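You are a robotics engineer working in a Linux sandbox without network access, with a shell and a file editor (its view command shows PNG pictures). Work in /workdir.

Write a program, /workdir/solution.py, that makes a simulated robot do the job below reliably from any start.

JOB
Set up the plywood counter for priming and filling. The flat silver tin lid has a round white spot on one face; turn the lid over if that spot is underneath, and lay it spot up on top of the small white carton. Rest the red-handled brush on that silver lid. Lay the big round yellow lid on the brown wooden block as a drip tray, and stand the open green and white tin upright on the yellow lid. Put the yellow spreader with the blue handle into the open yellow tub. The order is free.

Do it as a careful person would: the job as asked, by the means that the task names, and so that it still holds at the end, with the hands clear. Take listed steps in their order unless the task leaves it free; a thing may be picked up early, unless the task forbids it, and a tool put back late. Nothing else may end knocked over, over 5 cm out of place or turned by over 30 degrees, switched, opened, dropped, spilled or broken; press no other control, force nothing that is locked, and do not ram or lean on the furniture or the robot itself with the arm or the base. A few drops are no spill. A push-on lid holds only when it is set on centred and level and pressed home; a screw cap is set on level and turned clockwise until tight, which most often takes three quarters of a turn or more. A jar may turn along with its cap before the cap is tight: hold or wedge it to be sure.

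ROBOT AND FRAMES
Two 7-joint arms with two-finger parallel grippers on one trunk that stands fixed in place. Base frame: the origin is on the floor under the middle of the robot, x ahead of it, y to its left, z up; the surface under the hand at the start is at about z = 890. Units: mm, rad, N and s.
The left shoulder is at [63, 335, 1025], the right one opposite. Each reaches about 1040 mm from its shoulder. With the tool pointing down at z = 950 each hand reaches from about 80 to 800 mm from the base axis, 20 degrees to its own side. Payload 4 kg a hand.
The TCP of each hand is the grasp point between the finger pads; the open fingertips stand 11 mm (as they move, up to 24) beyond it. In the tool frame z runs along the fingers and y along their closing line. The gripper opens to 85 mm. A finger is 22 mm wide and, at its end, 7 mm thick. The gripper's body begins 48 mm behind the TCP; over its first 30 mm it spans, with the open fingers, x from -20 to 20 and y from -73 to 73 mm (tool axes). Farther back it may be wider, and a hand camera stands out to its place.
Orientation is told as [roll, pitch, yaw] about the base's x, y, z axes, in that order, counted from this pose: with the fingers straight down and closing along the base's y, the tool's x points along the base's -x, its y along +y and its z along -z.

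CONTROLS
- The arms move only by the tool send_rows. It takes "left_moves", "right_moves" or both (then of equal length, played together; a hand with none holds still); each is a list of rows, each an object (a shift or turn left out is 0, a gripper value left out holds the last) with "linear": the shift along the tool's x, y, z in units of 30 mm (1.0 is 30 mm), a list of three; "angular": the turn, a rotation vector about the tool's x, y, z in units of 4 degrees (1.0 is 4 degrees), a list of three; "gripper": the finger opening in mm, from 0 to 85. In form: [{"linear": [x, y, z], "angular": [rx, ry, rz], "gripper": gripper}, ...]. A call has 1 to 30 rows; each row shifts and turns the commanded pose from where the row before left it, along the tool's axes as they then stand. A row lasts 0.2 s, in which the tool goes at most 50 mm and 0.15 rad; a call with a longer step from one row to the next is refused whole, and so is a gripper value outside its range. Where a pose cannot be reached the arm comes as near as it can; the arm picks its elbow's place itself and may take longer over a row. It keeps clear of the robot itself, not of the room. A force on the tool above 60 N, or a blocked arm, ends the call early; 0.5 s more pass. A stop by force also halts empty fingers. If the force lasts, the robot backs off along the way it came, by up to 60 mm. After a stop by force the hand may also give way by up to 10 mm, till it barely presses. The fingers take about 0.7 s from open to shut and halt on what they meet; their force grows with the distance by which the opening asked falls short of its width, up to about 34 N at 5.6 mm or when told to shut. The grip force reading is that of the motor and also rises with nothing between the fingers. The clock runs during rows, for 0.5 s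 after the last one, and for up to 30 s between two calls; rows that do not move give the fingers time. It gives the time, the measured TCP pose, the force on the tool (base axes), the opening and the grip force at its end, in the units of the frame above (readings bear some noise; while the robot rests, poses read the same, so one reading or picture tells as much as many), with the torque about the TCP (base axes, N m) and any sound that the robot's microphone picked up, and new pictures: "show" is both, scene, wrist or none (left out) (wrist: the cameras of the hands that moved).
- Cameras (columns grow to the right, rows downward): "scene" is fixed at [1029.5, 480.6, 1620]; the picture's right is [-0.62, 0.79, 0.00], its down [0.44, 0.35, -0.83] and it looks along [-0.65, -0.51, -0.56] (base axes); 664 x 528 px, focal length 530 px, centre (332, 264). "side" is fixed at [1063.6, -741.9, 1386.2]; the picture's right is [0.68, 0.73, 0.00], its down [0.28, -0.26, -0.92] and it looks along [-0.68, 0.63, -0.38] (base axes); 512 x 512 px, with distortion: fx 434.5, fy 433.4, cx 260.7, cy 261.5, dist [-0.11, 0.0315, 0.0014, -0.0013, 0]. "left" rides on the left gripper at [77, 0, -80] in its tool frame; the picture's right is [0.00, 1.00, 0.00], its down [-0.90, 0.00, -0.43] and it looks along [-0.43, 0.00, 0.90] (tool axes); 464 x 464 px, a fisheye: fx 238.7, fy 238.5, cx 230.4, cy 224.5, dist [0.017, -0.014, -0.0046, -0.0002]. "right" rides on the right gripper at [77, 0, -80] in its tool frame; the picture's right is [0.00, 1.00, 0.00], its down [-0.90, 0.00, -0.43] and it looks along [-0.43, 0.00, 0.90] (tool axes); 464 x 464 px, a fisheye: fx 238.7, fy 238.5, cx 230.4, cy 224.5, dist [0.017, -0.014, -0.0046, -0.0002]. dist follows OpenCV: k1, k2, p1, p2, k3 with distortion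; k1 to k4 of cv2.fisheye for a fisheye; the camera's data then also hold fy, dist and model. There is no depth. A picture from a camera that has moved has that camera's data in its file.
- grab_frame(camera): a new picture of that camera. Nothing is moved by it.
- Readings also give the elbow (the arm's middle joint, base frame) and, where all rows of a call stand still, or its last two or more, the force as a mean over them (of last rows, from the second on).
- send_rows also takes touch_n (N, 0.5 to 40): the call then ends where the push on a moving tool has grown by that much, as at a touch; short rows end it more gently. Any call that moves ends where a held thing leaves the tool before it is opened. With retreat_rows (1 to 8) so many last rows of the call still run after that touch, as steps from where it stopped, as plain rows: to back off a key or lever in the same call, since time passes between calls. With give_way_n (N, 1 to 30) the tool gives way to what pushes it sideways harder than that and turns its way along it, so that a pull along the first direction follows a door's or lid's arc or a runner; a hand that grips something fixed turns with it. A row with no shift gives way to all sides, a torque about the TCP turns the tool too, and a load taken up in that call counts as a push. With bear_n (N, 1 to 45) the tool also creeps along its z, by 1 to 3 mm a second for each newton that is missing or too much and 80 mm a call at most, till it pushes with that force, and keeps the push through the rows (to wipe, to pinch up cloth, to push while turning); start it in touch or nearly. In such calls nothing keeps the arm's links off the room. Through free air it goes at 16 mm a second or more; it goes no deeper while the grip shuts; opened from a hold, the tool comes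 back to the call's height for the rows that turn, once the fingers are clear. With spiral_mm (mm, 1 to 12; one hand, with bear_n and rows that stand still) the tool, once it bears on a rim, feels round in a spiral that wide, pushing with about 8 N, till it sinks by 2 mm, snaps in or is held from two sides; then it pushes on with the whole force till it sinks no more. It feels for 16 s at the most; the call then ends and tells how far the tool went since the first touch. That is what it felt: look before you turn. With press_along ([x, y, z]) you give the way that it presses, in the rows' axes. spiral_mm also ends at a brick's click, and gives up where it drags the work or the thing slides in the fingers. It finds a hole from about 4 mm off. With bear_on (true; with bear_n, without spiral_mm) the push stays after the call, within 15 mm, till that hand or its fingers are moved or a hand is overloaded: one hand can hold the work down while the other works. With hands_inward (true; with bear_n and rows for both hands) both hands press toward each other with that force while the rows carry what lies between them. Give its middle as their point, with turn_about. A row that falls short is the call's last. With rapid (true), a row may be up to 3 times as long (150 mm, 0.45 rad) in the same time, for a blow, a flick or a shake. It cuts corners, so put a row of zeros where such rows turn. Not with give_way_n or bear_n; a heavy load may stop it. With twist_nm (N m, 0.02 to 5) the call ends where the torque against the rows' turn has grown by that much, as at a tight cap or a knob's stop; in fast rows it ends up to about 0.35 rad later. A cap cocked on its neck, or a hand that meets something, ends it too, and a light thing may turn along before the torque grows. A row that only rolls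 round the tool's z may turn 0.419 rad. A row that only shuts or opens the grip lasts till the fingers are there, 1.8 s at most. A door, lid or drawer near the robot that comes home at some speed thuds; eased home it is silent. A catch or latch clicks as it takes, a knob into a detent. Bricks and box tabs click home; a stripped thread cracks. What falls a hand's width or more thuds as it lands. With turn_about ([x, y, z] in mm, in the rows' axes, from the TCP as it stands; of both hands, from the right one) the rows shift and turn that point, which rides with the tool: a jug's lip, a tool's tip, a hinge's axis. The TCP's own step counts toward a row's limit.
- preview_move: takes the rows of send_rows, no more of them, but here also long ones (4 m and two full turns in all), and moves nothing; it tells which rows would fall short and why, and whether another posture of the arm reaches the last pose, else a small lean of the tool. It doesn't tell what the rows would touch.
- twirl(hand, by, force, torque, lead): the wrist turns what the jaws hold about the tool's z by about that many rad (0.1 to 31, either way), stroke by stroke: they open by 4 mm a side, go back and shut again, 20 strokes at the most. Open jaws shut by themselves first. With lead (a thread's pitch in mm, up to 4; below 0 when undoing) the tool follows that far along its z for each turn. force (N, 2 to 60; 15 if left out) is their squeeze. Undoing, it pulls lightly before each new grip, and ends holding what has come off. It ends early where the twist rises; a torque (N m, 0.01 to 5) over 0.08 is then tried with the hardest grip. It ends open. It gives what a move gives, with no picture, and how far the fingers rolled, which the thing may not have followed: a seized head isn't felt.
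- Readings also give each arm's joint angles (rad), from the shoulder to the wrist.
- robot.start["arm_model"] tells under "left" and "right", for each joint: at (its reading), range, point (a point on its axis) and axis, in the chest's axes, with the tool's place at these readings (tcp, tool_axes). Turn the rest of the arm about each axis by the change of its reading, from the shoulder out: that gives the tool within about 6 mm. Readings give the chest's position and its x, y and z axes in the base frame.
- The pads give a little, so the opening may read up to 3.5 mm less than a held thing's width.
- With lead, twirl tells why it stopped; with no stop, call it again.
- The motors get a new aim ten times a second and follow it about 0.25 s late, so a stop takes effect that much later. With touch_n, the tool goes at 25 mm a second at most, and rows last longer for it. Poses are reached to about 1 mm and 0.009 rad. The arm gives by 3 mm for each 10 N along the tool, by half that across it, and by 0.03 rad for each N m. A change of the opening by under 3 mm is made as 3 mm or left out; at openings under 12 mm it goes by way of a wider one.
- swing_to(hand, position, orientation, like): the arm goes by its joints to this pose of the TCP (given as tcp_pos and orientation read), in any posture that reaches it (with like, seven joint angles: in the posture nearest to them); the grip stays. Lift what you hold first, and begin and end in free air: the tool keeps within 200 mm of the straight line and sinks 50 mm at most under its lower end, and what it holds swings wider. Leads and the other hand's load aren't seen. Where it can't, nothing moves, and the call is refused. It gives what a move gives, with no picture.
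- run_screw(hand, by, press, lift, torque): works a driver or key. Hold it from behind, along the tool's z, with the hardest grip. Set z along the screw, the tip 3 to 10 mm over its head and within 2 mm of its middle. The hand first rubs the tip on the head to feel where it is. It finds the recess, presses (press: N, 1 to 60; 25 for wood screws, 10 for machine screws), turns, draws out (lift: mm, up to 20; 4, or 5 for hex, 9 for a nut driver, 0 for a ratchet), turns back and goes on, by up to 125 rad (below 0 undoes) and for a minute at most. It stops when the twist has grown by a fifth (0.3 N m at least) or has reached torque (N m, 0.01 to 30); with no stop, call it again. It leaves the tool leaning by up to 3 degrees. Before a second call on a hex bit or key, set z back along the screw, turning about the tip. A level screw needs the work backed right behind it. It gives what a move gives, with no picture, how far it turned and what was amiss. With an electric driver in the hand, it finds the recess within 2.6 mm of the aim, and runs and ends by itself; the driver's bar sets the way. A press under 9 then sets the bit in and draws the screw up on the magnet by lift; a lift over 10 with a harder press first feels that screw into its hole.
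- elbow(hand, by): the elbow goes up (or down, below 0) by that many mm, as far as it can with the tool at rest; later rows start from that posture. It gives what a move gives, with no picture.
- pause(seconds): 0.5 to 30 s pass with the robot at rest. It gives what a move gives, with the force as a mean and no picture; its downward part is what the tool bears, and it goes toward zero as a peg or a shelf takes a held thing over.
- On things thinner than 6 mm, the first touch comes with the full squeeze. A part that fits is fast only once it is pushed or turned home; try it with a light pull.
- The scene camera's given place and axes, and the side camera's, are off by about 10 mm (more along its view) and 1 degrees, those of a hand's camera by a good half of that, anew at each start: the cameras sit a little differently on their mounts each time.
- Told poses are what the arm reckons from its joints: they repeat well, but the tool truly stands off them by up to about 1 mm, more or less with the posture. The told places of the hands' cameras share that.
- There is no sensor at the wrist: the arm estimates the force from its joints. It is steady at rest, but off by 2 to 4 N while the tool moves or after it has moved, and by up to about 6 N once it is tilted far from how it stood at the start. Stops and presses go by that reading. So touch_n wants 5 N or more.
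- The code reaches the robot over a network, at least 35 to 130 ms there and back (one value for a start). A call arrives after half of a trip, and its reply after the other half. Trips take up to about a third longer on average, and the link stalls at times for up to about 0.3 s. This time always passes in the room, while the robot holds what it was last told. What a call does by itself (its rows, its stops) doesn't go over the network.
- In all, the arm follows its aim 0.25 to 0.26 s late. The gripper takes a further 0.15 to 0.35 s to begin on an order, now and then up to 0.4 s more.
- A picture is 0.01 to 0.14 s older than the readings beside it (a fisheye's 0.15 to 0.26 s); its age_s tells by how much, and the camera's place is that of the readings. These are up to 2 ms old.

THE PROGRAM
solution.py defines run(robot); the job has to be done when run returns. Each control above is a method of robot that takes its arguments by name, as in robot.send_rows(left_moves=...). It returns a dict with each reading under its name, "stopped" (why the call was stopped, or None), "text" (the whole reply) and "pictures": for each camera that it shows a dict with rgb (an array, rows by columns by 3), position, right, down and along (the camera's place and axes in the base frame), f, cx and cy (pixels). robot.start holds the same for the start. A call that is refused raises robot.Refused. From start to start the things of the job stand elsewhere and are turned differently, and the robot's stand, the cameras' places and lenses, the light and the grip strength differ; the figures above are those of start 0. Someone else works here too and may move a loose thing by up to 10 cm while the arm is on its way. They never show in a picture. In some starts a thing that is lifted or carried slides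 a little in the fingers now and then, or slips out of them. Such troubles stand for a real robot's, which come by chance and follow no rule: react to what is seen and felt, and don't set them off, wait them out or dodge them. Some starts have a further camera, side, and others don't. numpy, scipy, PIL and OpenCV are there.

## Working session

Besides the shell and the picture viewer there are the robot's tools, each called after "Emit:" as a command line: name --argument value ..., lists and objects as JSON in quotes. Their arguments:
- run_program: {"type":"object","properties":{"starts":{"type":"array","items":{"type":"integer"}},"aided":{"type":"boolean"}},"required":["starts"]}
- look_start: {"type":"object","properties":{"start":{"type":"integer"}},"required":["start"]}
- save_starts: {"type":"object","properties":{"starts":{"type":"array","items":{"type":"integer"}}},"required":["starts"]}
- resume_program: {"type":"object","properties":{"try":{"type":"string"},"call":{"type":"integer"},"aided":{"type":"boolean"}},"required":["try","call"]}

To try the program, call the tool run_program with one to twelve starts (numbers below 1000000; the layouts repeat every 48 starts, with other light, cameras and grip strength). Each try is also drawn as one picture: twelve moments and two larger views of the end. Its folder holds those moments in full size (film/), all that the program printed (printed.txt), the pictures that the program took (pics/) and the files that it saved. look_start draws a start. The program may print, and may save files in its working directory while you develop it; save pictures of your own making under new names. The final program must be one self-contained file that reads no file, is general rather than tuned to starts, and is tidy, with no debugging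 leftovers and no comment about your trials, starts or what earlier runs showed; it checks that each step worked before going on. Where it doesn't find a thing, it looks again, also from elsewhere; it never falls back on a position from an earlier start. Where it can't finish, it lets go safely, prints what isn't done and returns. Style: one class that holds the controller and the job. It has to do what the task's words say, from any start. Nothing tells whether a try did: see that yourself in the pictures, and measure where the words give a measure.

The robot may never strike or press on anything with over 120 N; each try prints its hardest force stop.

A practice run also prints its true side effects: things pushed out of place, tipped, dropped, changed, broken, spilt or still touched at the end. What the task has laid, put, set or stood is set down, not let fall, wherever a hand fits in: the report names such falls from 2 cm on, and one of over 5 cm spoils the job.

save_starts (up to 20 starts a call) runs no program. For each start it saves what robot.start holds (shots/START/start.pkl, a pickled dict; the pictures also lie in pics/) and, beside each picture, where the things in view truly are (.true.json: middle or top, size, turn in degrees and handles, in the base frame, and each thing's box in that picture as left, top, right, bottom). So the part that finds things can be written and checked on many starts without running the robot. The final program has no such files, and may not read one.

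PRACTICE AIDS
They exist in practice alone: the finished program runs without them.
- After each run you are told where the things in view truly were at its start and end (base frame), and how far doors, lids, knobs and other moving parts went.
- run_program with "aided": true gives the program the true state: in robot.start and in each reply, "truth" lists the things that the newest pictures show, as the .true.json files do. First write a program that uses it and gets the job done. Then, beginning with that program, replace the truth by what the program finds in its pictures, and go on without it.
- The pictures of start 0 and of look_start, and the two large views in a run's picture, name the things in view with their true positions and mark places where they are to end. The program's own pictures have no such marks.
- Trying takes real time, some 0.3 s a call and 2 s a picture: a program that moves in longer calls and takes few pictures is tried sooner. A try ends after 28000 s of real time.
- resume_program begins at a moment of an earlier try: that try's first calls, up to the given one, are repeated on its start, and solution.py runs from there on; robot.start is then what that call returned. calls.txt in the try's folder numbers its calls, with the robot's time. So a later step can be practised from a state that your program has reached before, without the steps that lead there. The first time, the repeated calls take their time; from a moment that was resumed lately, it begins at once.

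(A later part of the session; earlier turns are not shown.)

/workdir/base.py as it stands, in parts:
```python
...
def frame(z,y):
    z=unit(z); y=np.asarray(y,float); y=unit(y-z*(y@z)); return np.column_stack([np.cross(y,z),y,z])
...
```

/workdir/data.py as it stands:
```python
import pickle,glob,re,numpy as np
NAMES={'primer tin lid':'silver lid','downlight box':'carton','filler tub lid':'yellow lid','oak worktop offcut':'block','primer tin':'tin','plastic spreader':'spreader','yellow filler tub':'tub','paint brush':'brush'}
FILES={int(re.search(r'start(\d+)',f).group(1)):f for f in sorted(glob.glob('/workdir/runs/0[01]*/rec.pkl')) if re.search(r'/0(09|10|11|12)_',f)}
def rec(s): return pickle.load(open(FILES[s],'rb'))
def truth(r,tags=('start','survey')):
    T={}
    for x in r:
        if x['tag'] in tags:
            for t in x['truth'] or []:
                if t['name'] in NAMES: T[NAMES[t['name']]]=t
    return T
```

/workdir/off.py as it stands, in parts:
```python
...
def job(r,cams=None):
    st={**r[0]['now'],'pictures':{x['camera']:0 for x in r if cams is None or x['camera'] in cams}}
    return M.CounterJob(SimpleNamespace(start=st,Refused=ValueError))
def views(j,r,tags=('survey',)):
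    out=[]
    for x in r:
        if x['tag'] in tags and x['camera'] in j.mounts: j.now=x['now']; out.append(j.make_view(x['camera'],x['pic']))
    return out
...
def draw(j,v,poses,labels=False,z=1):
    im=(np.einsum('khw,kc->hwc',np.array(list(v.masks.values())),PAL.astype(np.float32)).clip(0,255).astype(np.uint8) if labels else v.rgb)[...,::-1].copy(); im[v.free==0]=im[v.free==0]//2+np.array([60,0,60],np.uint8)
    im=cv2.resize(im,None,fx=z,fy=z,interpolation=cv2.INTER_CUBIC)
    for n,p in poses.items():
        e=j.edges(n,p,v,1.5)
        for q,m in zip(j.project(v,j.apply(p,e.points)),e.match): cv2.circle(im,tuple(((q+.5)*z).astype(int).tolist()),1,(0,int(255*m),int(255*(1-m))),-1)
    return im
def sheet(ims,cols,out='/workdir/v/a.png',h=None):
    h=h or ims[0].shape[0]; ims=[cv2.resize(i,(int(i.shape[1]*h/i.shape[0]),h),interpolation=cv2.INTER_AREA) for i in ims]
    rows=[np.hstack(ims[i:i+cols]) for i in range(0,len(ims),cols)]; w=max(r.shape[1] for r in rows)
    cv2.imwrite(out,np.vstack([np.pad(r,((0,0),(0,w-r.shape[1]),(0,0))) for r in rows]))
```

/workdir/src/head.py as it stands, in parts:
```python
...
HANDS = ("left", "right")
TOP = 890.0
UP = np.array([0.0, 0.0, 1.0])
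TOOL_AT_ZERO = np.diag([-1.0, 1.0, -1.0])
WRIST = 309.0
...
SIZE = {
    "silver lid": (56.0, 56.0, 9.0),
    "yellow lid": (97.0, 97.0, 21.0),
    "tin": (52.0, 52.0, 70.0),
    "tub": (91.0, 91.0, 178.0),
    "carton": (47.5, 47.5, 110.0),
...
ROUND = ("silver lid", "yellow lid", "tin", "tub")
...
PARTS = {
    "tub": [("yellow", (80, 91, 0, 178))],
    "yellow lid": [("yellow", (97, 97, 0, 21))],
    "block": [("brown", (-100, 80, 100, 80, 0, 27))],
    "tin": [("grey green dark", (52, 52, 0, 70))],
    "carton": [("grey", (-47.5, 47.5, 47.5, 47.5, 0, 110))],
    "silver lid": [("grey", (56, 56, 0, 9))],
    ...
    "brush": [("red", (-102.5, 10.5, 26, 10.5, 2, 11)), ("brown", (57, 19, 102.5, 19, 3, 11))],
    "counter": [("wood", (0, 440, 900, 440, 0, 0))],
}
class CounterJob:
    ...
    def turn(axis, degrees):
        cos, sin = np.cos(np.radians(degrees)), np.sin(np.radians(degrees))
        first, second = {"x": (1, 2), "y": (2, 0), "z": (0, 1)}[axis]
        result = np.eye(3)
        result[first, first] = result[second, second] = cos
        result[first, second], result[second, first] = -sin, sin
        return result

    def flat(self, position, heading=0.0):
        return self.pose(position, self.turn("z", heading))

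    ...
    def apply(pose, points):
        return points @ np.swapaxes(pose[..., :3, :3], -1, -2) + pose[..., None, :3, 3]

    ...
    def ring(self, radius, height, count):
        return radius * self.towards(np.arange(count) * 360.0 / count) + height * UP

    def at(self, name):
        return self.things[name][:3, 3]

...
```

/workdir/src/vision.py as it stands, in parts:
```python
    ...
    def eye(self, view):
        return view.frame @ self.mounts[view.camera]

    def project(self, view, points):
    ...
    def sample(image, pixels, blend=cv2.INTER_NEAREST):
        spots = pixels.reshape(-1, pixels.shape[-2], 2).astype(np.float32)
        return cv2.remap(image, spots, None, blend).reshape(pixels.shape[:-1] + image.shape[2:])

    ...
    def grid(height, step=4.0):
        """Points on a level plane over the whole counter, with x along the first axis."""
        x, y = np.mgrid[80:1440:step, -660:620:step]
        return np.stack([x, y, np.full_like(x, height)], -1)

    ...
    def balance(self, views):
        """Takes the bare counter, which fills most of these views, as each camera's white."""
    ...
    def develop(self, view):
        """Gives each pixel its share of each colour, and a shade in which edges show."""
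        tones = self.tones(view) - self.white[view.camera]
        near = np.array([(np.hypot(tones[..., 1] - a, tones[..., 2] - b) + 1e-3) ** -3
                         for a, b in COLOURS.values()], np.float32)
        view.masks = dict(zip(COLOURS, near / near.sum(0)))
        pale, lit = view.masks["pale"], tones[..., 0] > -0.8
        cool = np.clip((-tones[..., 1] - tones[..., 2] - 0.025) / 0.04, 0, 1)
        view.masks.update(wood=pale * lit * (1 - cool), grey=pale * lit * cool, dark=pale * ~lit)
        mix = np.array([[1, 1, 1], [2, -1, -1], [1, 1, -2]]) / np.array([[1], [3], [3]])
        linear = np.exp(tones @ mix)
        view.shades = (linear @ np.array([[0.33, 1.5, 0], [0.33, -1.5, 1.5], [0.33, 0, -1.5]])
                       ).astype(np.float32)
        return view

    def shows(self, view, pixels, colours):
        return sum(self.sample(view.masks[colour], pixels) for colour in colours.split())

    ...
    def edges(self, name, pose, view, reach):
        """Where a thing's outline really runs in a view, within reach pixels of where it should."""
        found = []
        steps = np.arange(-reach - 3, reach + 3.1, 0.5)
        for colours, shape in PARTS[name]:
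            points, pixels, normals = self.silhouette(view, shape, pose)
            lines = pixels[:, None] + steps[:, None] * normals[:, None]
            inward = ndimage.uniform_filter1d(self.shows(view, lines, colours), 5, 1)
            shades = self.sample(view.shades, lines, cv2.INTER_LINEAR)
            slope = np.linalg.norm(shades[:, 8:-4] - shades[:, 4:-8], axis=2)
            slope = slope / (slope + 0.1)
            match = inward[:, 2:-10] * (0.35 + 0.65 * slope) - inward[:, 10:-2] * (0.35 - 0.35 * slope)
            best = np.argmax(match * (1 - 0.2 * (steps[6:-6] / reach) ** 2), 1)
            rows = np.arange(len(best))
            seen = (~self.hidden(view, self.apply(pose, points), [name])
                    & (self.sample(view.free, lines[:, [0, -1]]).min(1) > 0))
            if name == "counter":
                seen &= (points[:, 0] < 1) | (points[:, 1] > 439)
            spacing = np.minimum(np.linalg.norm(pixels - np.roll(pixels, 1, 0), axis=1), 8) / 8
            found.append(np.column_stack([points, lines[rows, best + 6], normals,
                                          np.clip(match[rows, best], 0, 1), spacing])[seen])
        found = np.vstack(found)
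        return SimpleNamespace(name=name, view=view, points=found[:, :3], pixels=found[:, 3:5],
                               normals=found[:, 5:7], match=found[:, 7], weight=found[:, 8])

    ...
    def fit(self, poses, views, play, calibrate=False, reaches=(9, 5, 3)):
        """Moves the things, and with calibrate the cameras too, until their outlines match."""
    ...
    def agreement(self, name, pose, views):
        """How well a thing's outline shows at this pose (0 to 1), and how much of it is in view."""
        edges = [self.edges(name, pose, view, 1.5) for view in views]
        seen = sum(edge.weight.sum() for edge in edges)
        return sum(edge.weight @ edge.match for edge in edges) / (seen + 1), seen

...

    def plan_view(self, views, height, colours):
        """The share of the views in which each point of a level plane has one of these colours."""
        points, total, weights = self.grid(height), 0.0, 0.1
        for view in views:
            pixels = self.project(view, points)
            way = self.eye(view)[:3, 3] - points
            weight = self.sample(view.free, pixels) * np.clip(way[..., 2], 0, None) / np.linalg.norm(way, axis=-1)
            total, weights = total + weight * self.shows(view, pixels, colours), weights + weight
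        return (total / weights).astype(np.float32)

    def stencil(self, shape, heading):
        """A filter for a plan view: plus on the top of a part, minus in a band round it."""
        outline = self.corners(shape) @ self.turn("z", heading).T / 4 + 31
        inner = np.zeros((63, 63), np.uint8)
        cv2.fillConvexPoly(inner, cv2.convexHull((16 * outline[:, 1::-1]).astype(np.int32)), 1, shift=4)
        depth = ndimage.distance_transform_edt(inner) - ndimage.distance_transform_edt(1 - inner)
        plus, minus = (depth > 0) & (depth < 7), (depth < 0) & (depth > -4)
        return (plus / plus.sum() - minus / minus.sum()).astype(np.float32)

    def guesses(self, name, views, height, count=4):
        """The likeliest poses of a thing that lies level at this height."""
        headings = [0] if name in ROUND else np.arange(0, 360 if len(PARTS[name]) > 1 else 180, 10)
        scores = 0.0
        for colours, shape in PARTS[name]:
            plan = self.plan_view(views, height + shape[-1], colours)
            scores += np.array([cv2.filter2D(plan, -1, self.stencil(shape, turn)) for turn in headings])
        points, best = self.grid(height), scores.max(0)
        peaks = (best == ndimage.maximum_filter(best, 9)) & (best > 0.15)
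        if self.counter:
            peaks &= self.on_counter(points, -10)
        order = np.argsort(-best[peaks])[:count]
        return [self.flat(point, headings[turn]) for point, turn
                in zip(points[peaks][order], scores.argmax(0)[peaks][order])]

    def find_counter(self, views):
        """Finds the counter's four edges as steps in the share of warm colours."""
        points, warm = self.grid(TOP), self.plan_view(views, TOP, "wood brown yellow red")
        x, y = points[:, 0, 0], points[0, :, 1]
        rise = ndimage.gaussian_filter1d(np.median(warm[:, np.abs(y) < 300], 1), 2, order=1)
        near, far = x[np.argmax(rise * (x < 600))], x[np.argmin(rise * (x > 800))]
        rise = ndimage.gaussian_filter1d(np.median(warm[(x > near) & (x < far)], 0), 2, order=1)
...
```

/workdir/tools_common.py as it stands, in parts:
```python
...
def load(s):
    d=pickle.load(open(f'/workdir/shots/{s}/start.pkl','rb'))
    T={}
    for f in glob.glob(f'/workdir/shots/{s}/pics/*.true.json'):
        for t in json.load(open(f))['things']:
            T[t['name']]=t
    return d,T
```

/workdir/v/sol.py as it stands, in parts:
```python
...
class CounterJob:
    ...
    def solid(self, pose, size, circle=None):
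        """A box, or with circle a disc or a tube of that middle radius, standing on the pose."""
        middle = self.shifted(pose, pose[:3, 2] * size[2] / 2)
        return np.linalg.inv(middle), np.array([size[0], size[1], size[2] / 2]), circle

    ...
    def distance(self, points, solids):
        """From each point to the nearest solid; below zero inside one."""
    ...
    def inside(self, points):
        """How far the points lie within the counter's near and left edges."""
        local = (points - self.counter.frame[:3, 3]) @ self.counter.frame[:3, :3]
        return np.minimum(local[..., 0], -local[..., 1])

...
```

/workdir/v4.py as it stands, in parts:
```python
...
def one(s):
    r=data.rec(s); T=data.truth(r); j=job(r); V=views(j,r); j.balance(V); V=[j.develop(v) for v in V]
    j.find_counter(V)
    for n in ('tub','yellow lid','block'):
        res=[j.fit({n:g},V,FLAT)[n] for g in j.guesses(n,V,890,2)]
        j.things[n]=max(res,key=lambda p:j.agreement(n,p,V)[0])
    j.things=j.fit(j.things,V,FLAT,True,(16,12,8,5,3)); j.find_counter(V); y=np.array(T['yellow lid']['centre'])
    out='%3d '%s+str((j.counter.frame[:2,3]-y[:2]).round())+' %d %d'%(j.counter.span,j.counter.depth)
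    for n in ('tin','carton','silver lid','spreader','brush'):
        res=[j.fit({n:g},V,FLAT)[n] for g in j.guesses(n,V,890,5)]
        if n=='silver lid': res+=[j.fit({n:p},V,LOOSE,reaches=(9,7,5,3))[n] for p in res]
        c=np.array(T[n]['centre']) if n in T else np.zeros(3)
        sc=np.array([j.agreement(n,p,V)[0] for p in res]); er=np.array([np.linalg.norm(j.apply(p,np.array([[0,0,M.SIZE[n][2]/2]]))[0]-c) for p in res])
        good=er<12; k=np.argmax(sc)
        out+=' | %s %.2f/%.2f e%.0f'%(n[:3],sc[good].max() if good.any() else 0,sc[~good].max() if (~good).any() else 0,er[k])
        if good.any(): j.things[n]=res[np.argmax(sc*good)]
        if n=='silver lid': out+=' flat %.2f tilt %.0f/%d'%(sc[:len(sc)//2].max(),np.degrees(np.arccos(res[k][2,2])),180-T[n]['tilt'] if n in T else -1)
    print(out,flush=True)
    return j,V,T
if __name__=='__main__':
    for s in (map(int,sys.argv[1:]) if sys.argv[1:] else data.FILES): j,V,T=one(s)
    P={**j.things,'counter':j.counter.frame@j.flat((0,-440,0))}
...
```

```bash
cd /workdir && python - <<'E'
s=open('src/vision.py').read()
a=s.index("    def plan_view("); 
s=s[:a]+'''    def plan_view(self, views, height, colours):
        """For each point of a level plane, the share of the views in which it has one of these
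        colours, and the edge that they agree on, as a complex number of twice its angle."""
        points, total, weights = self.grid(height), 0.0, 0.1
        for view in views:
            pixels, way = self.project(view, points), self.eye(view)[:3, 3] - points
            weight = self.sample(view.free, pixels) * np.clip(way[..., 2], 0, None) / np.linalg.norm(way, axis=-1)
            along, across = np.gradient(self.sample(view.shades, pixels, cv2.INTER_LINEAR), axis=(0, 1))
            slope = (along + 1j * across) ** 2
            edge = slope.sum(-1) / (np.abs(slope).sum(-1) + 0.001)
            total = total + weight * np.array([self.shows(view, pixels, colours), edge.real, edge.imag])
            weights = weights + weight
        return (total / weights).astype(np.float32)

    def stencils(self, shape, heading):
        """Filters for a plan view: a part's top against a band round it, and its edges."""
        outline = self.corners(shape) @ self.turn("z", heading).T / 4 + 31
        inner = np.zeros((63, 63), np.uint8)
        cv2.fillConvexPoly(inner, cv2.convexHull((16 * outline[:, 1::-1]).astype(np.int32)), 1, shift=4)
        depth = ndimage.distance_transform_edt(inner) - ndimage.distance_transform_edt(1 - inner)
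        plus, minus, rim = (depth > 0) & (depth < 7), (depth < 0) & (depth > -4), np.abs(depth) < 1.5
        along, across = np.gradient(ndimage.gaussian_filter(depth, 1.5))
        edge = rim * np.exp(2j * np.arctan2(across, along)) * 1.5 / rim.sum()
        return np.array([plus / plus.sum() - minus / minus.sum(), edge.real, edge.imag], np.float32)

    def guesses(self, name, views, height, count=4):
        """The likeliest free poses of a thing that lies level at this height."""
        headings = [0] if name in ROUND else np.arange(0, 360 if len(PARTS[name]) > 1 else 180, 10)
        scores = 0.0
        for colours, shape in PARTS[name]:
            plan = self.plan_view(views, height + shape[-1], colours)
            scores += np.array([sum(map(cv2.filter2D, plan, [-1] * 3, self.stencils(shape, heading)))
                                for heading in headings])
        points, best = self.grid(height), scores.max(0)
        peaks = (best == ndimage.maximum_filter(best, 7)) & (best > 0.15) & self.on_counter(points, -5)
        order = np.argsort(-best[peaks])[:5 * count]
        poses = [self.flat(point, headings[turn]) for point, turn
                 in zip(points[peaks][order], scores.argmax(0)[peaks][order])]
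        return [pose for pose in poses if self.room_for(name, pose) > -25][:count]

    def room_for(self, name, pose):
        """The gap between a thing at this pose and the others; below zero where they overlap."""
        middle = UP * SIZE[name][2] / 2
        corners = np.vstack([self.corners(shape) for _, shape in PARTS[name]]) - middle
        points = np.vstack([middle + share * corners for share in (0.2, 0.6, 1)])
        solids = [self.solid(self.things[other] @ self.flat(-100 * UP),
                             np.add(SIZE[other], 100 * UP), 0 if other in ROUND else None)
                  for other in self.things if other != name and self.at(other)[2] < pose[2, 3] + 12]
        return self.distance(self.apply(pose, points), solids).min()

    def find_counter(self, views):
        """Finds the counter's near, left and right edges as steps in the share of warm colours."""
        points, warm = self.grid(TOP), self.plan_view(views, TOP, "wood brown yellow red")[0]
        x, y = points[:, 0, 0], points[0, :, 1]
        rise = ndimage.gaussian_filter1d(np.median(warm[:, np.abs(y) < 300], 1), 2, order=1)
        near = x[np.argmax(rise * (x < 600))]
        rise = ndimage.gaussian_filter1d(np.median(warm[(x > near) & (x < near + 800)], 0), 2, order=1)
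        left, right = y[np.argmin(rise * (y > 200))], y[np.argmax(rise * (y < -200))]
        pose = self.fit({"counter": self.flat((near, left - 440, TOP))}, views,
                        (20, 20, 0.1, 0.01, 0.01, 3))["counter"]
        self.counter = SimpleNamespace(frame=pose @ self.flat((0, 440, 0)), span=left - right)

    def on_counter(self, points, margin):
        local = (points - self.counter.frame[:3, 3]) @ self.counter.frame[:3, :3]
        return ((self.inside(points) > margin) & (local[..., 0] < DEPTH - margin)
                & (-local[..., 1] < self.counter.span - margin))
'''
s=s.replace('''            shades = self.sample(view.shades, lines, cv2.INTER_LINEAR)
            slope = np.linalg.norm(shades[:, 8:-4] - shades[:, 4:-8], axis=2)
            slope = slope / (slope + 0.1)
''','''            left, right = (self.sample(view.shades, lines + normals[:, None, ::-1] * side, cv2.INTER_LINEAR)
                           for side in ((1, -1), (-1, 1)))
            shades = (left + right) / 2
            slope = np.linalg.norm(shades[:, 8:-4] - shades[:, 4:-8], axis=2)
            slope = slope / (slope + 2 * np.linalg.norm((left - right)[:, 6:-6], axis=2) + 0.06)
''')
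s=s.replace("80:1440","80:1320")
open('src/vision.py','w').write(s)
s=open('src/head.py').read()
s=s.replace("TOP = 890.0\n","TOP = 890.0\nDEPTH = 900.0\n").replace("(0, 440, 900, 440, 0, 0)","(0, 440, DEPTH, 440, 0, 0)")
s=s.replace('''"tin": [("grey green dark", (52, 52, 0, 70))]''','''"tin": [("grey green dark", (52, 52, 0, 70)), ("grey", (52, 52, 69, 70))]''').replace('''"carton": [("grey",''','''"carton": [("grey blue dark",''')
open('src/head.py','w').write(s)
s=open('v4.py').read()
s=s.replace("' %d %d'%(j.counter.span,j.counter.depth)","' %d'%(j.counter.span)")
s=s.replace("""        if n=='silver lid': res+=[j.fit({n:p},V,LOOSE,reaches=(9,7,5,3))[n] for p in res]
""","""        res=[p for p in res if j.room_for(n,p)>-12]; nf=len(res)
        if n=='silver lid':
            for g in j.guesses(n,V,905,2):
                for hd in range(0,360,60): res.append(j.fit({n:g@j.pose((0,0,4),j.turn('z',hd)@j.turn('y',20))},V,LOOSE,reaches=(9,7,5,3))[n])
        res=[p for p in res if j.room_for(n,p)>-12]
        if not res: out+=' | %s none'%n[:3]; continue
""").replace("sc[:len(sc)//2].max()","sc[:nf].max(initial=0)")
s=s.replace("for s in (map(int,sys.argv[1:]) if sys.argv[1:] else data.FILES): j,V,T=one(s)","for s in (list(data.FILES)[int(sys.argv[1][1:])::2] if sys.argv[1][0]=='h' else map(int,sys.argv[1:])): j,V,T=one(s)")
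open('v4.py','w').write(s)
E
export OMP_NUM_THREADS=1 OPENBLAS_NUM_THREADS=1; time (python v4.py h0 > v/h0.txt & python v4.py h1 > v/h1.txt; wait); cat v/h0.txt v/h1.txt
```

```text
 27 [-121.  468.] 960 | tin 0.58/0.31 e2 | car 0.55/0.26 e1 | sil 0.54/0.41 e5 flat 0.41 tilt 20/17 | spr 0.64/0.31 e2 | bru 0.63/0.48 e2
  4 [-121.  470.] 960 | tin 0.67/0.30 e1 | car 0.60/0.11 e1 | sil 0.53/0.29 e4 flat 0.44 tilt 19/11 | spr 0.69/0.33 e1 | bru 0.60/0.46 e1
  0 [-121.  468.] 956 | tin 0.54/0.35 e2 | car 0.67/0.17 e3 | sil 0.53/0.34 e5 flat 0.51 tilt 6/0 | spr 0.65/0.32 e1 | bru 0.60/0.47 e2
 11 [-120.  466.] 952 | tin 0.56/0.35 e2 | car 0.68/0.21 e1 | sil 0.48/0.38 e2 flat 0.48 tilt 0/0 | spr 0.62/0.29 e1 | bru 0.61/0.46 e2
 13 [-119.  468.] 956 | tin 0.59/0.12 e1 | car 0.53/0.17 e1 | sil 0.61/0.38 e6 flat 0.61 tilt 7/0 | spr 0.64/0.24 e2 | bru 0.68/0.49 e2
 15 [-121.  469.] 964 | tin 0.53/0.29 e2 | car 0.55/0.19 e1 | sil 0.49/0.28 e2 flat 0.48 tilt 6/0 | spr 0.65/0.25 e2 | bru 0.66/0.48 e2
  2 [-121.  468.] 956 | tin 0.53/0.32 e3 | car 0.59/0.16 e2 | sil 0.52/0.05 e2 flat 0.51 tilt 5/0 | spr 0.70/0.34 e1 | bru 0.62/0.48 e2
  7 [-118.  467.] 960 | tin 0.61/0.33 e3 | car 0.58/0.22 e1 | sil 0.54/0.38 e3 flat 0.54 tilt 7/0 | spr 0.70/0.35 e2 | bru 0.63/0.50 e1
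 65 [-120.  469.] 960 | tin 0.52/0.28 e2 | car 0.62/0.20 e1 | sil 0.55/0.16 e6 flat 0.53 tilt 6/0 | spr 0.61/0.29 e1 | bru 0.62/0.16 e3
 70 [-121.  469.] 952 | tin 0.66/0.31 e2 | car 0.64/0.33 e2 | sil 0.50/0.43 e5 flat 0.49 tilt 5/0 | spr 0.65/0.33 e1 | bru 0.64/0.46 e2
 77 [-120.  469.] 960 | tin 0.59/0.29 e2 | car 0.55/0.23 e1 | sil 0.57/0.23 e3 flat 0.56 tilt 4/0 | spr 0.69/0.35 e1 | bru 0.66/0.49 e2
 79 [-119.  467.] 960 | tin 0.64/0.33 e1 | car 0.63/0.27 e1 | sil 0.58/0.14 e6 flat 0.56 tilt 8/0 | spr 0.72/0.27 e3 | bru 0.68/0.49 e2
 81 [-120.  468.] 964 | tin 0.55/0.29 e1 | car 0.58/0.26 e1 | sil 0.45/0.46 e955 flat 0.45 tilt 12/0 | spr 0.70/0.35 e3 | bru 0.61/0.51 e2
 84 [-120.  468.] 956 | tin 0.53/0.31 e2 | car 0.61/0.38 e2 | sil 0.53/0.27 e4 flat 0.52 tilt 2/0 | spr 0.63/0.33 e2 | bru 0.65/0.54 e1
100 [-119.  467.] 956 | tin 0.61/0.32 e1 | car 0.59/0.15 e1 | sil 0.54/0.30 e2 flat 0.47 tilt 17/11 | spr 0.69/0.35 e1 | bru 0.63/0.48 e2
123 [-120.  468.] 964 | tin 0.60/0.31 e2 | car 0.56/0.13 e2 | sil 0.59/0.38 e2 flat 0.38 tilt 11/17 | spr 0.66/0.33 e2 | bru 0.66/0.50 e3
 58 [-119.  467.] 956 | tin 0.49/0.32 e2 | car 0.58/0.22 e1 | sil 0.00/0.35 e1439 flat 0.30 tilt 9/0 | spr 0.64/0.33 e2 | bru 0.64/0.49 e2
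 91 [-119.  467.] 956 | tin 0.61/0.32 e1 | car 0.60/0.17 e2 | sil 0.61/0.32 e3 flat 0.61 tilt 4/0 | spr 0.62/0.36 e2 | bru 0.62/0.14 e3
 93 [-121.  468.] 956 | tin 0.60/0.37 e2 | car 0.63/0.43 e2 | sil 0.51/0.40 e8 flat 0.47 tilt 4/0 | spr 0.71/0.35 e0 | bru 0.62/0.48 e2
 95 [-121.  467.] 960 | tin 0.65/0.33 e2 | car 0.61/0.45 e1 | sil 0.55/0.39 e3 flat 0.53 tilt 5/0 | spr 0.67/0.33 e1 | bru 0.65/0.00 e2
 39 [-121.  467.] 956 | tin 0.63/0.30 e2 | car 0.62/0.45 e2 | sil 0.50/0.38 e2 flat 0.38 tilt 31/27 | spr 0.67/0.33 e1 | bru 0.65/0.46 e4
  9 [-121.  467.] 952 | tin 0.52/0.46 e2 | car 0.62/0.04 e2 | sil 0.64/0.37 e4 flat 0.37 tilt 28/23 | spr 0.63/0.30 e1 | bru 0.64/0.48 e1
  1 [-121.  467.] 956 | tin 0.49/0.32 e2 | car 0.57/0.23 e1 | sil 0.44/0.01 e6 flat 0.43 tilt 7/0 | spr 0.60/0.28 e2 | bru 0.67/0.47 e3
 12 [-120.  468.] 964 | tin 0.53/0.29 e5 | car 0.58/0.23 e1 | sil 0.51/0.36 e1 flat 0.50 tilt 4/0 | spr 0.67/0.36 e2 | bru 0.62/0.46 e2
 14 [-120.  467.] 956 | tin 0.52/0.32 e1 | car 0.62/0.17 e1 | sil 0.46/0.29 e1 flat 0.46 tilt 0/0 | spr 0.70/0.34 e1 | bru 0.62/0.46 e1
 16 [-119.  467.] 960 | tin 0.53/0.31 e1 | car 0.53/0.17 e1 | sil 0.00/0.39 e1482 flat 0.34 tilt 4/180 | spr 0.70/0.35 e1 | bru 0.64/0.42 e3
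  3 [-119.  467.] 956 | tin 0.56/0.30 e1 | car 0.58/0.24 e1 | sil 0.45/0.01 e5 flat 0.44 tilt 4/0 | spr 0.71/0.38 e1 | bru 0.66/0.50 e1
  8 [-119.  467.] 956 | tin 0.58/0.34 e2 | car 0.57/0.20 e1 | sil 0.62/0.36 e4 flat 0.61 tilt 7/0 | spr 0.72/0.37 e0 | bru 0.63/0.48 e2
 67 [-121.  466.] 956 | tin 0.56/0.44 e3 | car 0.57/0.32 e2 | sil 0.54/0.35 e2 flat 0.54 tilt 0/0 | spr 0.60/0.31 e1 | bru 0.62/0.47 e2
 72 [-121.  466.] 960 | tin 0.45/0.30 e2 | car 0.59/0.27 e1 | sil 0.31/0.21 e2 flat 0.29 tilt 10/0 | spr 0.72/0.35 e1 | bru 0.66/0.49 e2
 78 [-119.  466.] 956 | tin 0.56/0.29 e2 | car 0.59/0.27 e1 | sil 0.48/0.37 e1 flat 0.48 tilt 3/0 | spr 0.72/0.36 e0 | bru 0.61/0.47 e2
 80 [-121.  469.] 956 | tin 0.48/0.31 e1 | car 0.61/0.21 e1 | sil 0.44/0.07 e3 flat 0.43 tilt 5/0 | spr 0.67/0.36 e2 | bru 0.61/0.47 e1
 82 [-120.  467.] 952 | tin 0.38/0.28 e2 | car 0.62/0.34 e1 | sil 0.49/0.11 e4 flat 0.47 tilt 8/0 | spr 0.70/0.33 e1 | bru 0.67/0.21 e3
 85 [-121.  468.] 960 | tin 0.42/0.30 e3 | car 0.61/0.28 e1 | sil 0.39/0.01 e2 flat 0.39 tilt 0/0 | spr 0.72/0.38 e1 | bru 0.68/0.53 e1
105 [-120.  465.] 952 | tin 0.50/0.31 e2 | car 0.62/0.33 e2 | sil 0.60/0.38 e4 flat 0.38 tilt 23/23 | spr 0.62/0.30 e1 | bru 0.65/0.50 e2
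135 [-121.  469.] 960 | tin 0.52/0.30 e1 | car 0.62/0.31 e2 | sil 0.00/0.46 e848 flat 0.43 tilt 9/27 | spr 0.67/0.32 e1 | bru 0.65/0.44 e3
 74 [-120.  467.] 952 | tin 0.59/0.28 e0 | car 0.56/0.15 e1 | sil 0.00/0.42 e1532 flat 0.38 tilt 12/2 | spr 0.65/0.39 e1 | bru 0.63/0.47 e2
 92 [-120.  468.] 956 | tin 0.42/0.31 e2 | car 0.61/0.30 e1 | sil 0.40/0.33 e1 flat 0.39 tilt 7/0 | spr 0.68/0.38 e1 | bru 0.64/0.42 e3
 94 [-120.  468.] 960 | tin 0.49/0.30 e3 | car 0.65/0.17 e1 | sil 0.41/0.17 e2 flat 0.41 tilt 9/0 | spr 0.65/0.32 e3 | bru 0.66/0.45 e4
real	3m19.999s
user	6m26.363s
sys	0m1.309s
```

```bash
cd /workdir && cat > v5.py <<'E'
from v4 import *
ims=[]
for s in map(int,sys.argv[2:]):
    j,V,T=one(s); n=sys.argv[1]
    if n not in j.things: j.things[n]=j.flat((*T[n]['centre'][:2],T[n]['centre'][2]-4))
    row=[]
    for v in V:
        c=j.project(v,j.at(n)[None])[0].astype(int); h,w=v.free.shape
        if not(0<c[0]<w and 0<c[1]<h) or not v.free[c[1],c[0]]: continue
        t=[]
        for l in (0,1):
            im=np.pad(draw(j,v,{n:j.things[n]},l,2),((100,100),(100,100),(0,0))); t.append(im[2*c[1]:2*c[1]+200,2*c[0]:2*c[0]+200])
        row.append(np.vstack(t))
    ims.append(np.hstack(row))
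sheet(ims,1)
E
python v5.py "silver lid" 72 85 135 81
```

```text
 72 [-121.  466.] 960 | tin 0.45/0.30 e2 | car 0.59/0.27 e1 | sil 0.31/0.21 e2 flat 0.29 tilt 10/0 | spr 0.72/0.35 e1 | bru 0.66/0.49 e2
 85 [-121.  468.] 960 | tin 0.42/0.30 e3 | car 0.61/0.28 e1 | sil 0.39/0.01 e2 flat 0.39 tilt 0/0 | spr 0.72/0.38 e1 | bru 0.68/0.53 e1
135 [-121.  469.] 960 | tin 0.52/0.30 e1 | car 0.62/0.31 e2 | sil 0.00/0.46 e848 flat 0.43 tilt 9/27 | spr 0.67/0.32 e1 | bru 0.65/0.44 e3
 81 [-120.  468.] 964 | tin 0.55/0.29 e1 | car 0.58/0.26 e1 | sil 0.45/0.46 e955 flat 0.45 tilt 12/0 | spr 0.70/0.35 e3 | bru 0.61/0.51 e2
```

View /workdir/v/a.png

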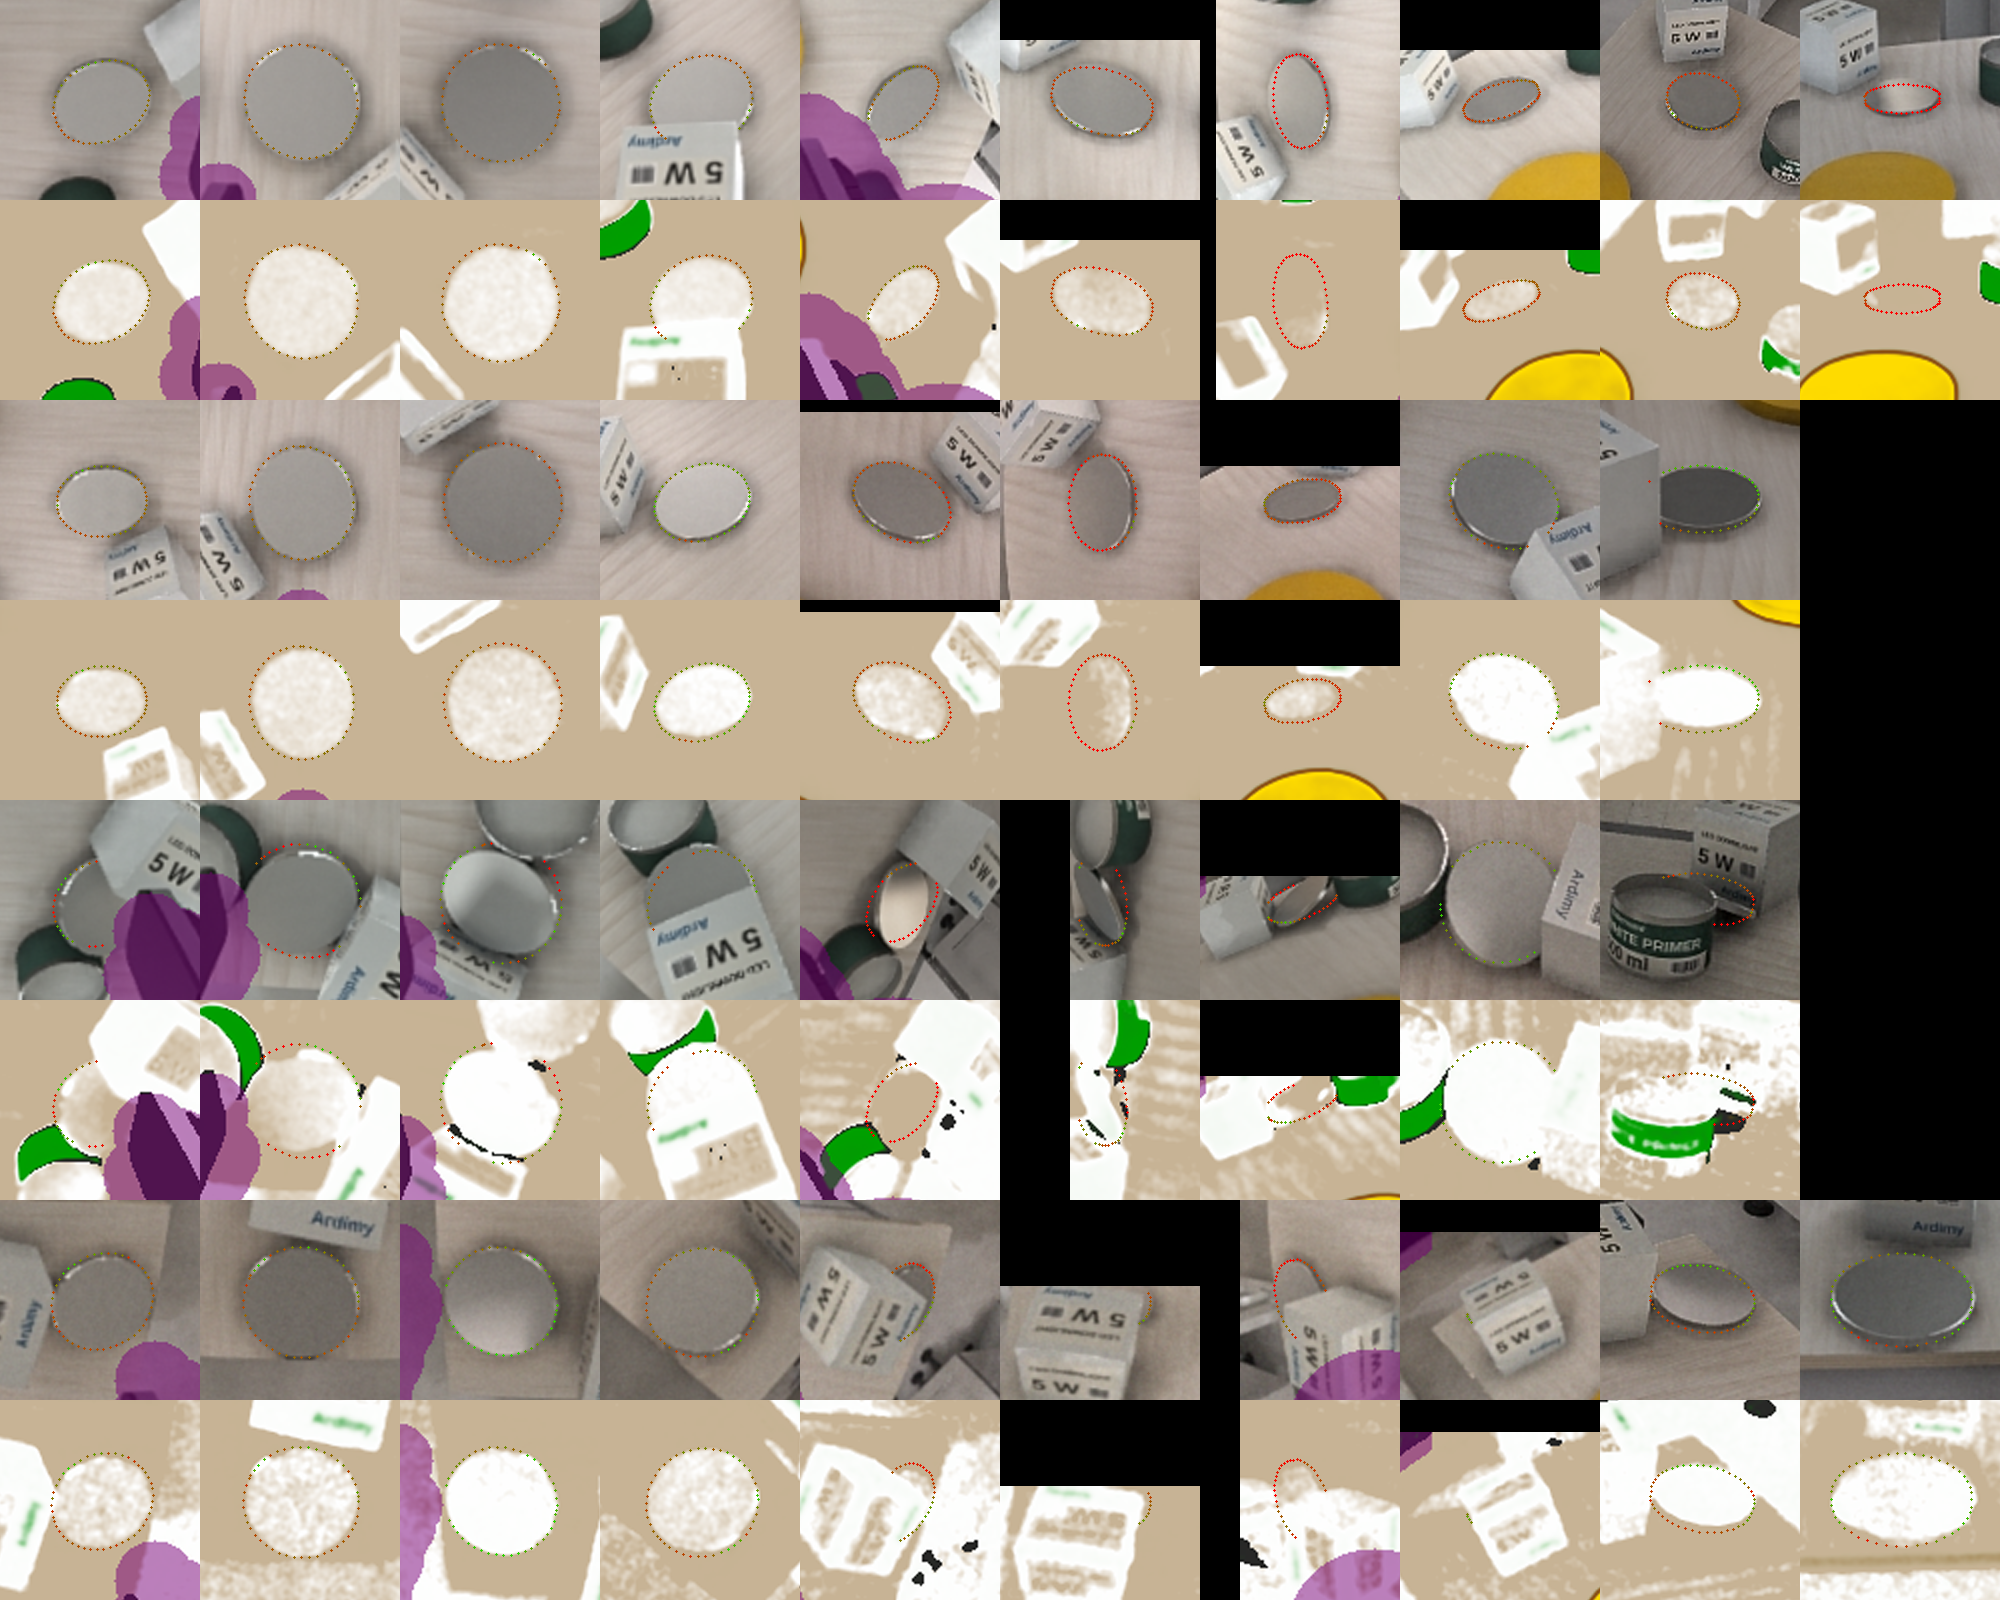

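```bash
cd /workdir && cat > v6.py <<'E'
from off import *
import sys,pickle
FLAT=(30,30,.5,.1,.1,20); LOOSE=(30,30,20,15,15,20)
def state(s):
    r=data.rec(s); T=data.truth(r); j=job(r); f='v/st%d.pkl'%s
    V=views(j,r)
    if os.path.exists(f):
        j.mounts,j.white,j.things,j.counter=pickle.load(open(f,'rb')); return j,[j.develop(v) for v in V],T
    j.balance(V); V=[j.develop(v) for v in V]; j.find_counter(V)
    for n in ('tub','yellow lid','block','tin','carton'):
        res=[j.fit({n:g},V,FLAT)[n] for g in j.guesses(n,V,890,3)]
        j.things[n]=max(res,key=lambda p:j.agreement(n,p,V)[0])
        if n in('block','carton'): j.things=j.fit(j.things,V,FLAT,True,(16,12,8,5,3)); j.find_counter(V)
    pickle.dump((j.mounts,j.white,j.things,j.counter),open(f,'wb')); return j,V,T
def one(s):
    j,V,T=state(s); n='silver lid'; c=np.array(T[n]['centre']) if n in T else np.zeros(3)
    G=j.guesses(n,V,890,4); res=[j.fit({n:g},V,FLAT)[n] for g in G]
    for g in G[:2]+j.guesses(n,V,915,2):
        for hd in range(0,360,60): res.append(j.fit({n:j.pose((*g[:2,3],910),j.turn('z',hd)@j.turn('y',20))},V,LOOSE,reaches=(9,7,5,3))[n])
    res=[p for p in res if j.room_for(n,p)>-12]
    def tall(p):
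        P=p[:3,3]+j.ring(20,110,6); a=b=0
        for v in V:
            px=j.project(v,P); w=j.sample(v.free,px); a+=(w*j.shows(v,px,'grey green dark blue')).sum(); b+=w.sum()
        return a/(b+.1)
    A=np.array([[*j.agreement(n,p,V),tall(p),np.linalg.norm(j.apply(p,np.array([[0,0,4.5]]))[0]-c),np.degrees(np.arccos(p[2,2]))] for p in res])
    g=A[A[:,3]<12]; b=A[A[:,3]>=12]
    print('%3d'%s,'true',g[np.argmax(g[:,0])] if len(g) else None,'false',b[np.argmax(b[:,0])] if len(b) else None,flush=True)
if __name__=='__main__':
    for s in (list(data.FILES)[int(sys.argv[1][1:])::2] if sys.argv[1][0]=='h' else map(int,sys.argv[1:])): one(s)
E
sed -i 's/- 0.025) \/ 0.04, 0, 1)/- 0.018) \/ 0.032, 0, 1)/' src/vision.py
cat > both.sh <<'E'
export OMP_NUM_THREADS=1 OPENBLAS_NUM_THREADS=1
python $1 h0 > v/h0.txt 2>&1 & python $1 h1 > v/h1.txt 2>&1; wait; cat v/h0.txt v/h1.txt
E
time bash both.sh v6.py
```

```text
 27 true [  0.6  153.02   0.09   4.44  20.03] false [  0.4   53.92   0.97 522.1    0.  ]
  4 true [  0.56 149.18   0.54   3.29  16.97] false [  0.35  68.     0.64 794.83   0.  ]
  0 true [  0.58 161.36   0.71   4.53   4.6 ] false [  0.38  55.15   0.76 831.22   0.  ]
 11 true [  0.53 162.1    0.71   2.01   3.2 ] false [  0.47  54.24   0.92 961.54  13.59]
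 13 true [  0.65 133.15   0.1    5.42   5.64] false [  0.4   53.91   0.97 448.83   0.  ]
 15 true [  0.58 167.59   0.21   3.12   4.38] false [  0.33  49.16   0.97 758.36   0.  ]
  2 true [  0.57 176.2    0.32   3.82   3.45] false [  0.12 156.18   0.34 464.06   0.  ]
  7 true [  0.56 170.03   0.47   3.15   1.33] false [  0.38  53.37   0.98 859.69   0.  ]
 65 true [  0.58 107.45   0.64   5.19   4.86] false [  0.25  66.7    0.47 971.11   0.  ]
 70 true [  0.53 132.39   0.78   4.82   4.52] false [   0.44   51.19    0.98 1016.14    0.  ]
 77 true [  0.61 162.49   0.24   4.65   3.58] false [  0.31  41.91   0.98 752.21   0.  ]
 79 true [  0.62 146.37   0.44   4.48   5.9 ] false [  0.23  47.15   0.98 745.79   0.  ]
 81 true [  0.56 145.13   0.48   5.53   3.09] false [  0.48  41.96   0.98 955.83  11.8 ]
 84 true [  0.62 126.91   0.39   2.69   2.05] false [  0.36  53.72   0.97 777.86   0.  ]
100 true [  0.59 146.98   0.56   1.59  16.01] false [  0.32  88.61   0.8  784.38   0.01]
123 true [  0.64 146.31   0.15   1.75  11.95] false [  0.39  64.31   0.98 523.61   0.  ]
 58 true None false [   0.41   53.43    0.98 1438.82    7.47]
 91 true [  0.63 136.71   0.58   3.46   2.78] false [  0.33  93.55   0.83 660.9    0.  ]
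 93 true [  0.54 139.81   0.84   6.38   3.32] false [  0.42  70.     0.78 970.83   0.  ]
 95 true [  0.58 157.     0.48   3.32   4.43] false [  0.39  77.91   0.99 865.88   0.  ]
 39 true [  0.56 137.37   0.58   3.06  31.15] false [  0.46  57.25   0.98 838.19   8.58]
  9 true [  0.65 134.19   0.78   3.2   25.51] false [  0.41  56.28   0.84 819.17   7.18]
  1 true [  0.56 157.06   0.29   4.3    5.32] false [  0.01 120.53   0.13 510.79  21.16]
 12 true [  0.56 139.12   0.61   2.15   3.59] false [  0.45  56.78   0.98 879.83   7.29]
 14 true [  0.5  152.07   0.74   2.7    4.44] false [  0.36  71.47   0.88 894.1    0.  ]
 16 true None false [   0.44   62.25    0.84 1481.15    7.36]
  3 true [  0.55 146.68   0.19   3.69   6.21] false [  0.2   81.38   0.31 718.88   0.  ]
  8 true [  0.64 108.26   0.07   4.79   4.7 ] false [  0.39  70.9    0.85 595.44   0.  ]
 67 true [  0.6  135.08   0.6    2.11   5.92] false [  0.37  71.21   0.76 794.04   0.  ]
 72 true [  0.46 156.07   0.32   2.44   9.58] false [  0.02  90.05   0.04 591.96   0.  ]
 78 true [  0.54 170.76   0.44   2.06   2.59] false [  0.39  59.36   0.85 893.82   0.  ]
 80 true [  0.54 167.29   0.4    3.08   4.13] false [  0.22  77.55   0.7  854.18   0.  ]
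 82 true [  0.62 144.4    0.1    4.56   7.36] false [  0.14  60.46   0.97 531.33   0.  ]
 85 true [  0.53 162.29   0.32   2.07   0.01] false [  0.07 136.76   0.48 626.11   0.  ]
105 true [  0.61 139.85   0.79   3.52  23.75] false [  0.4   56.43   0.86 846.89   0.  ]
135 true [  0.58 125.2    0.77   3.81  31.51] false [  0.46  57.28   0.98 845.76   9.74]
 74 true None false [   0.44   67.62    0.96 1534.12    7.7 ]
 92 true [  0.5  139.43   0.43   1.38   5.1 ] false [  0.4   57.34   0.98 870.53   0.  ]
 94 true [  0.54 174.5    0.54   3.54   6.34] false [  0.02 102.73   0.23 626.32  28.99]
real	2m13.533s
user	4m17.844s
sys	0m0.766s
```

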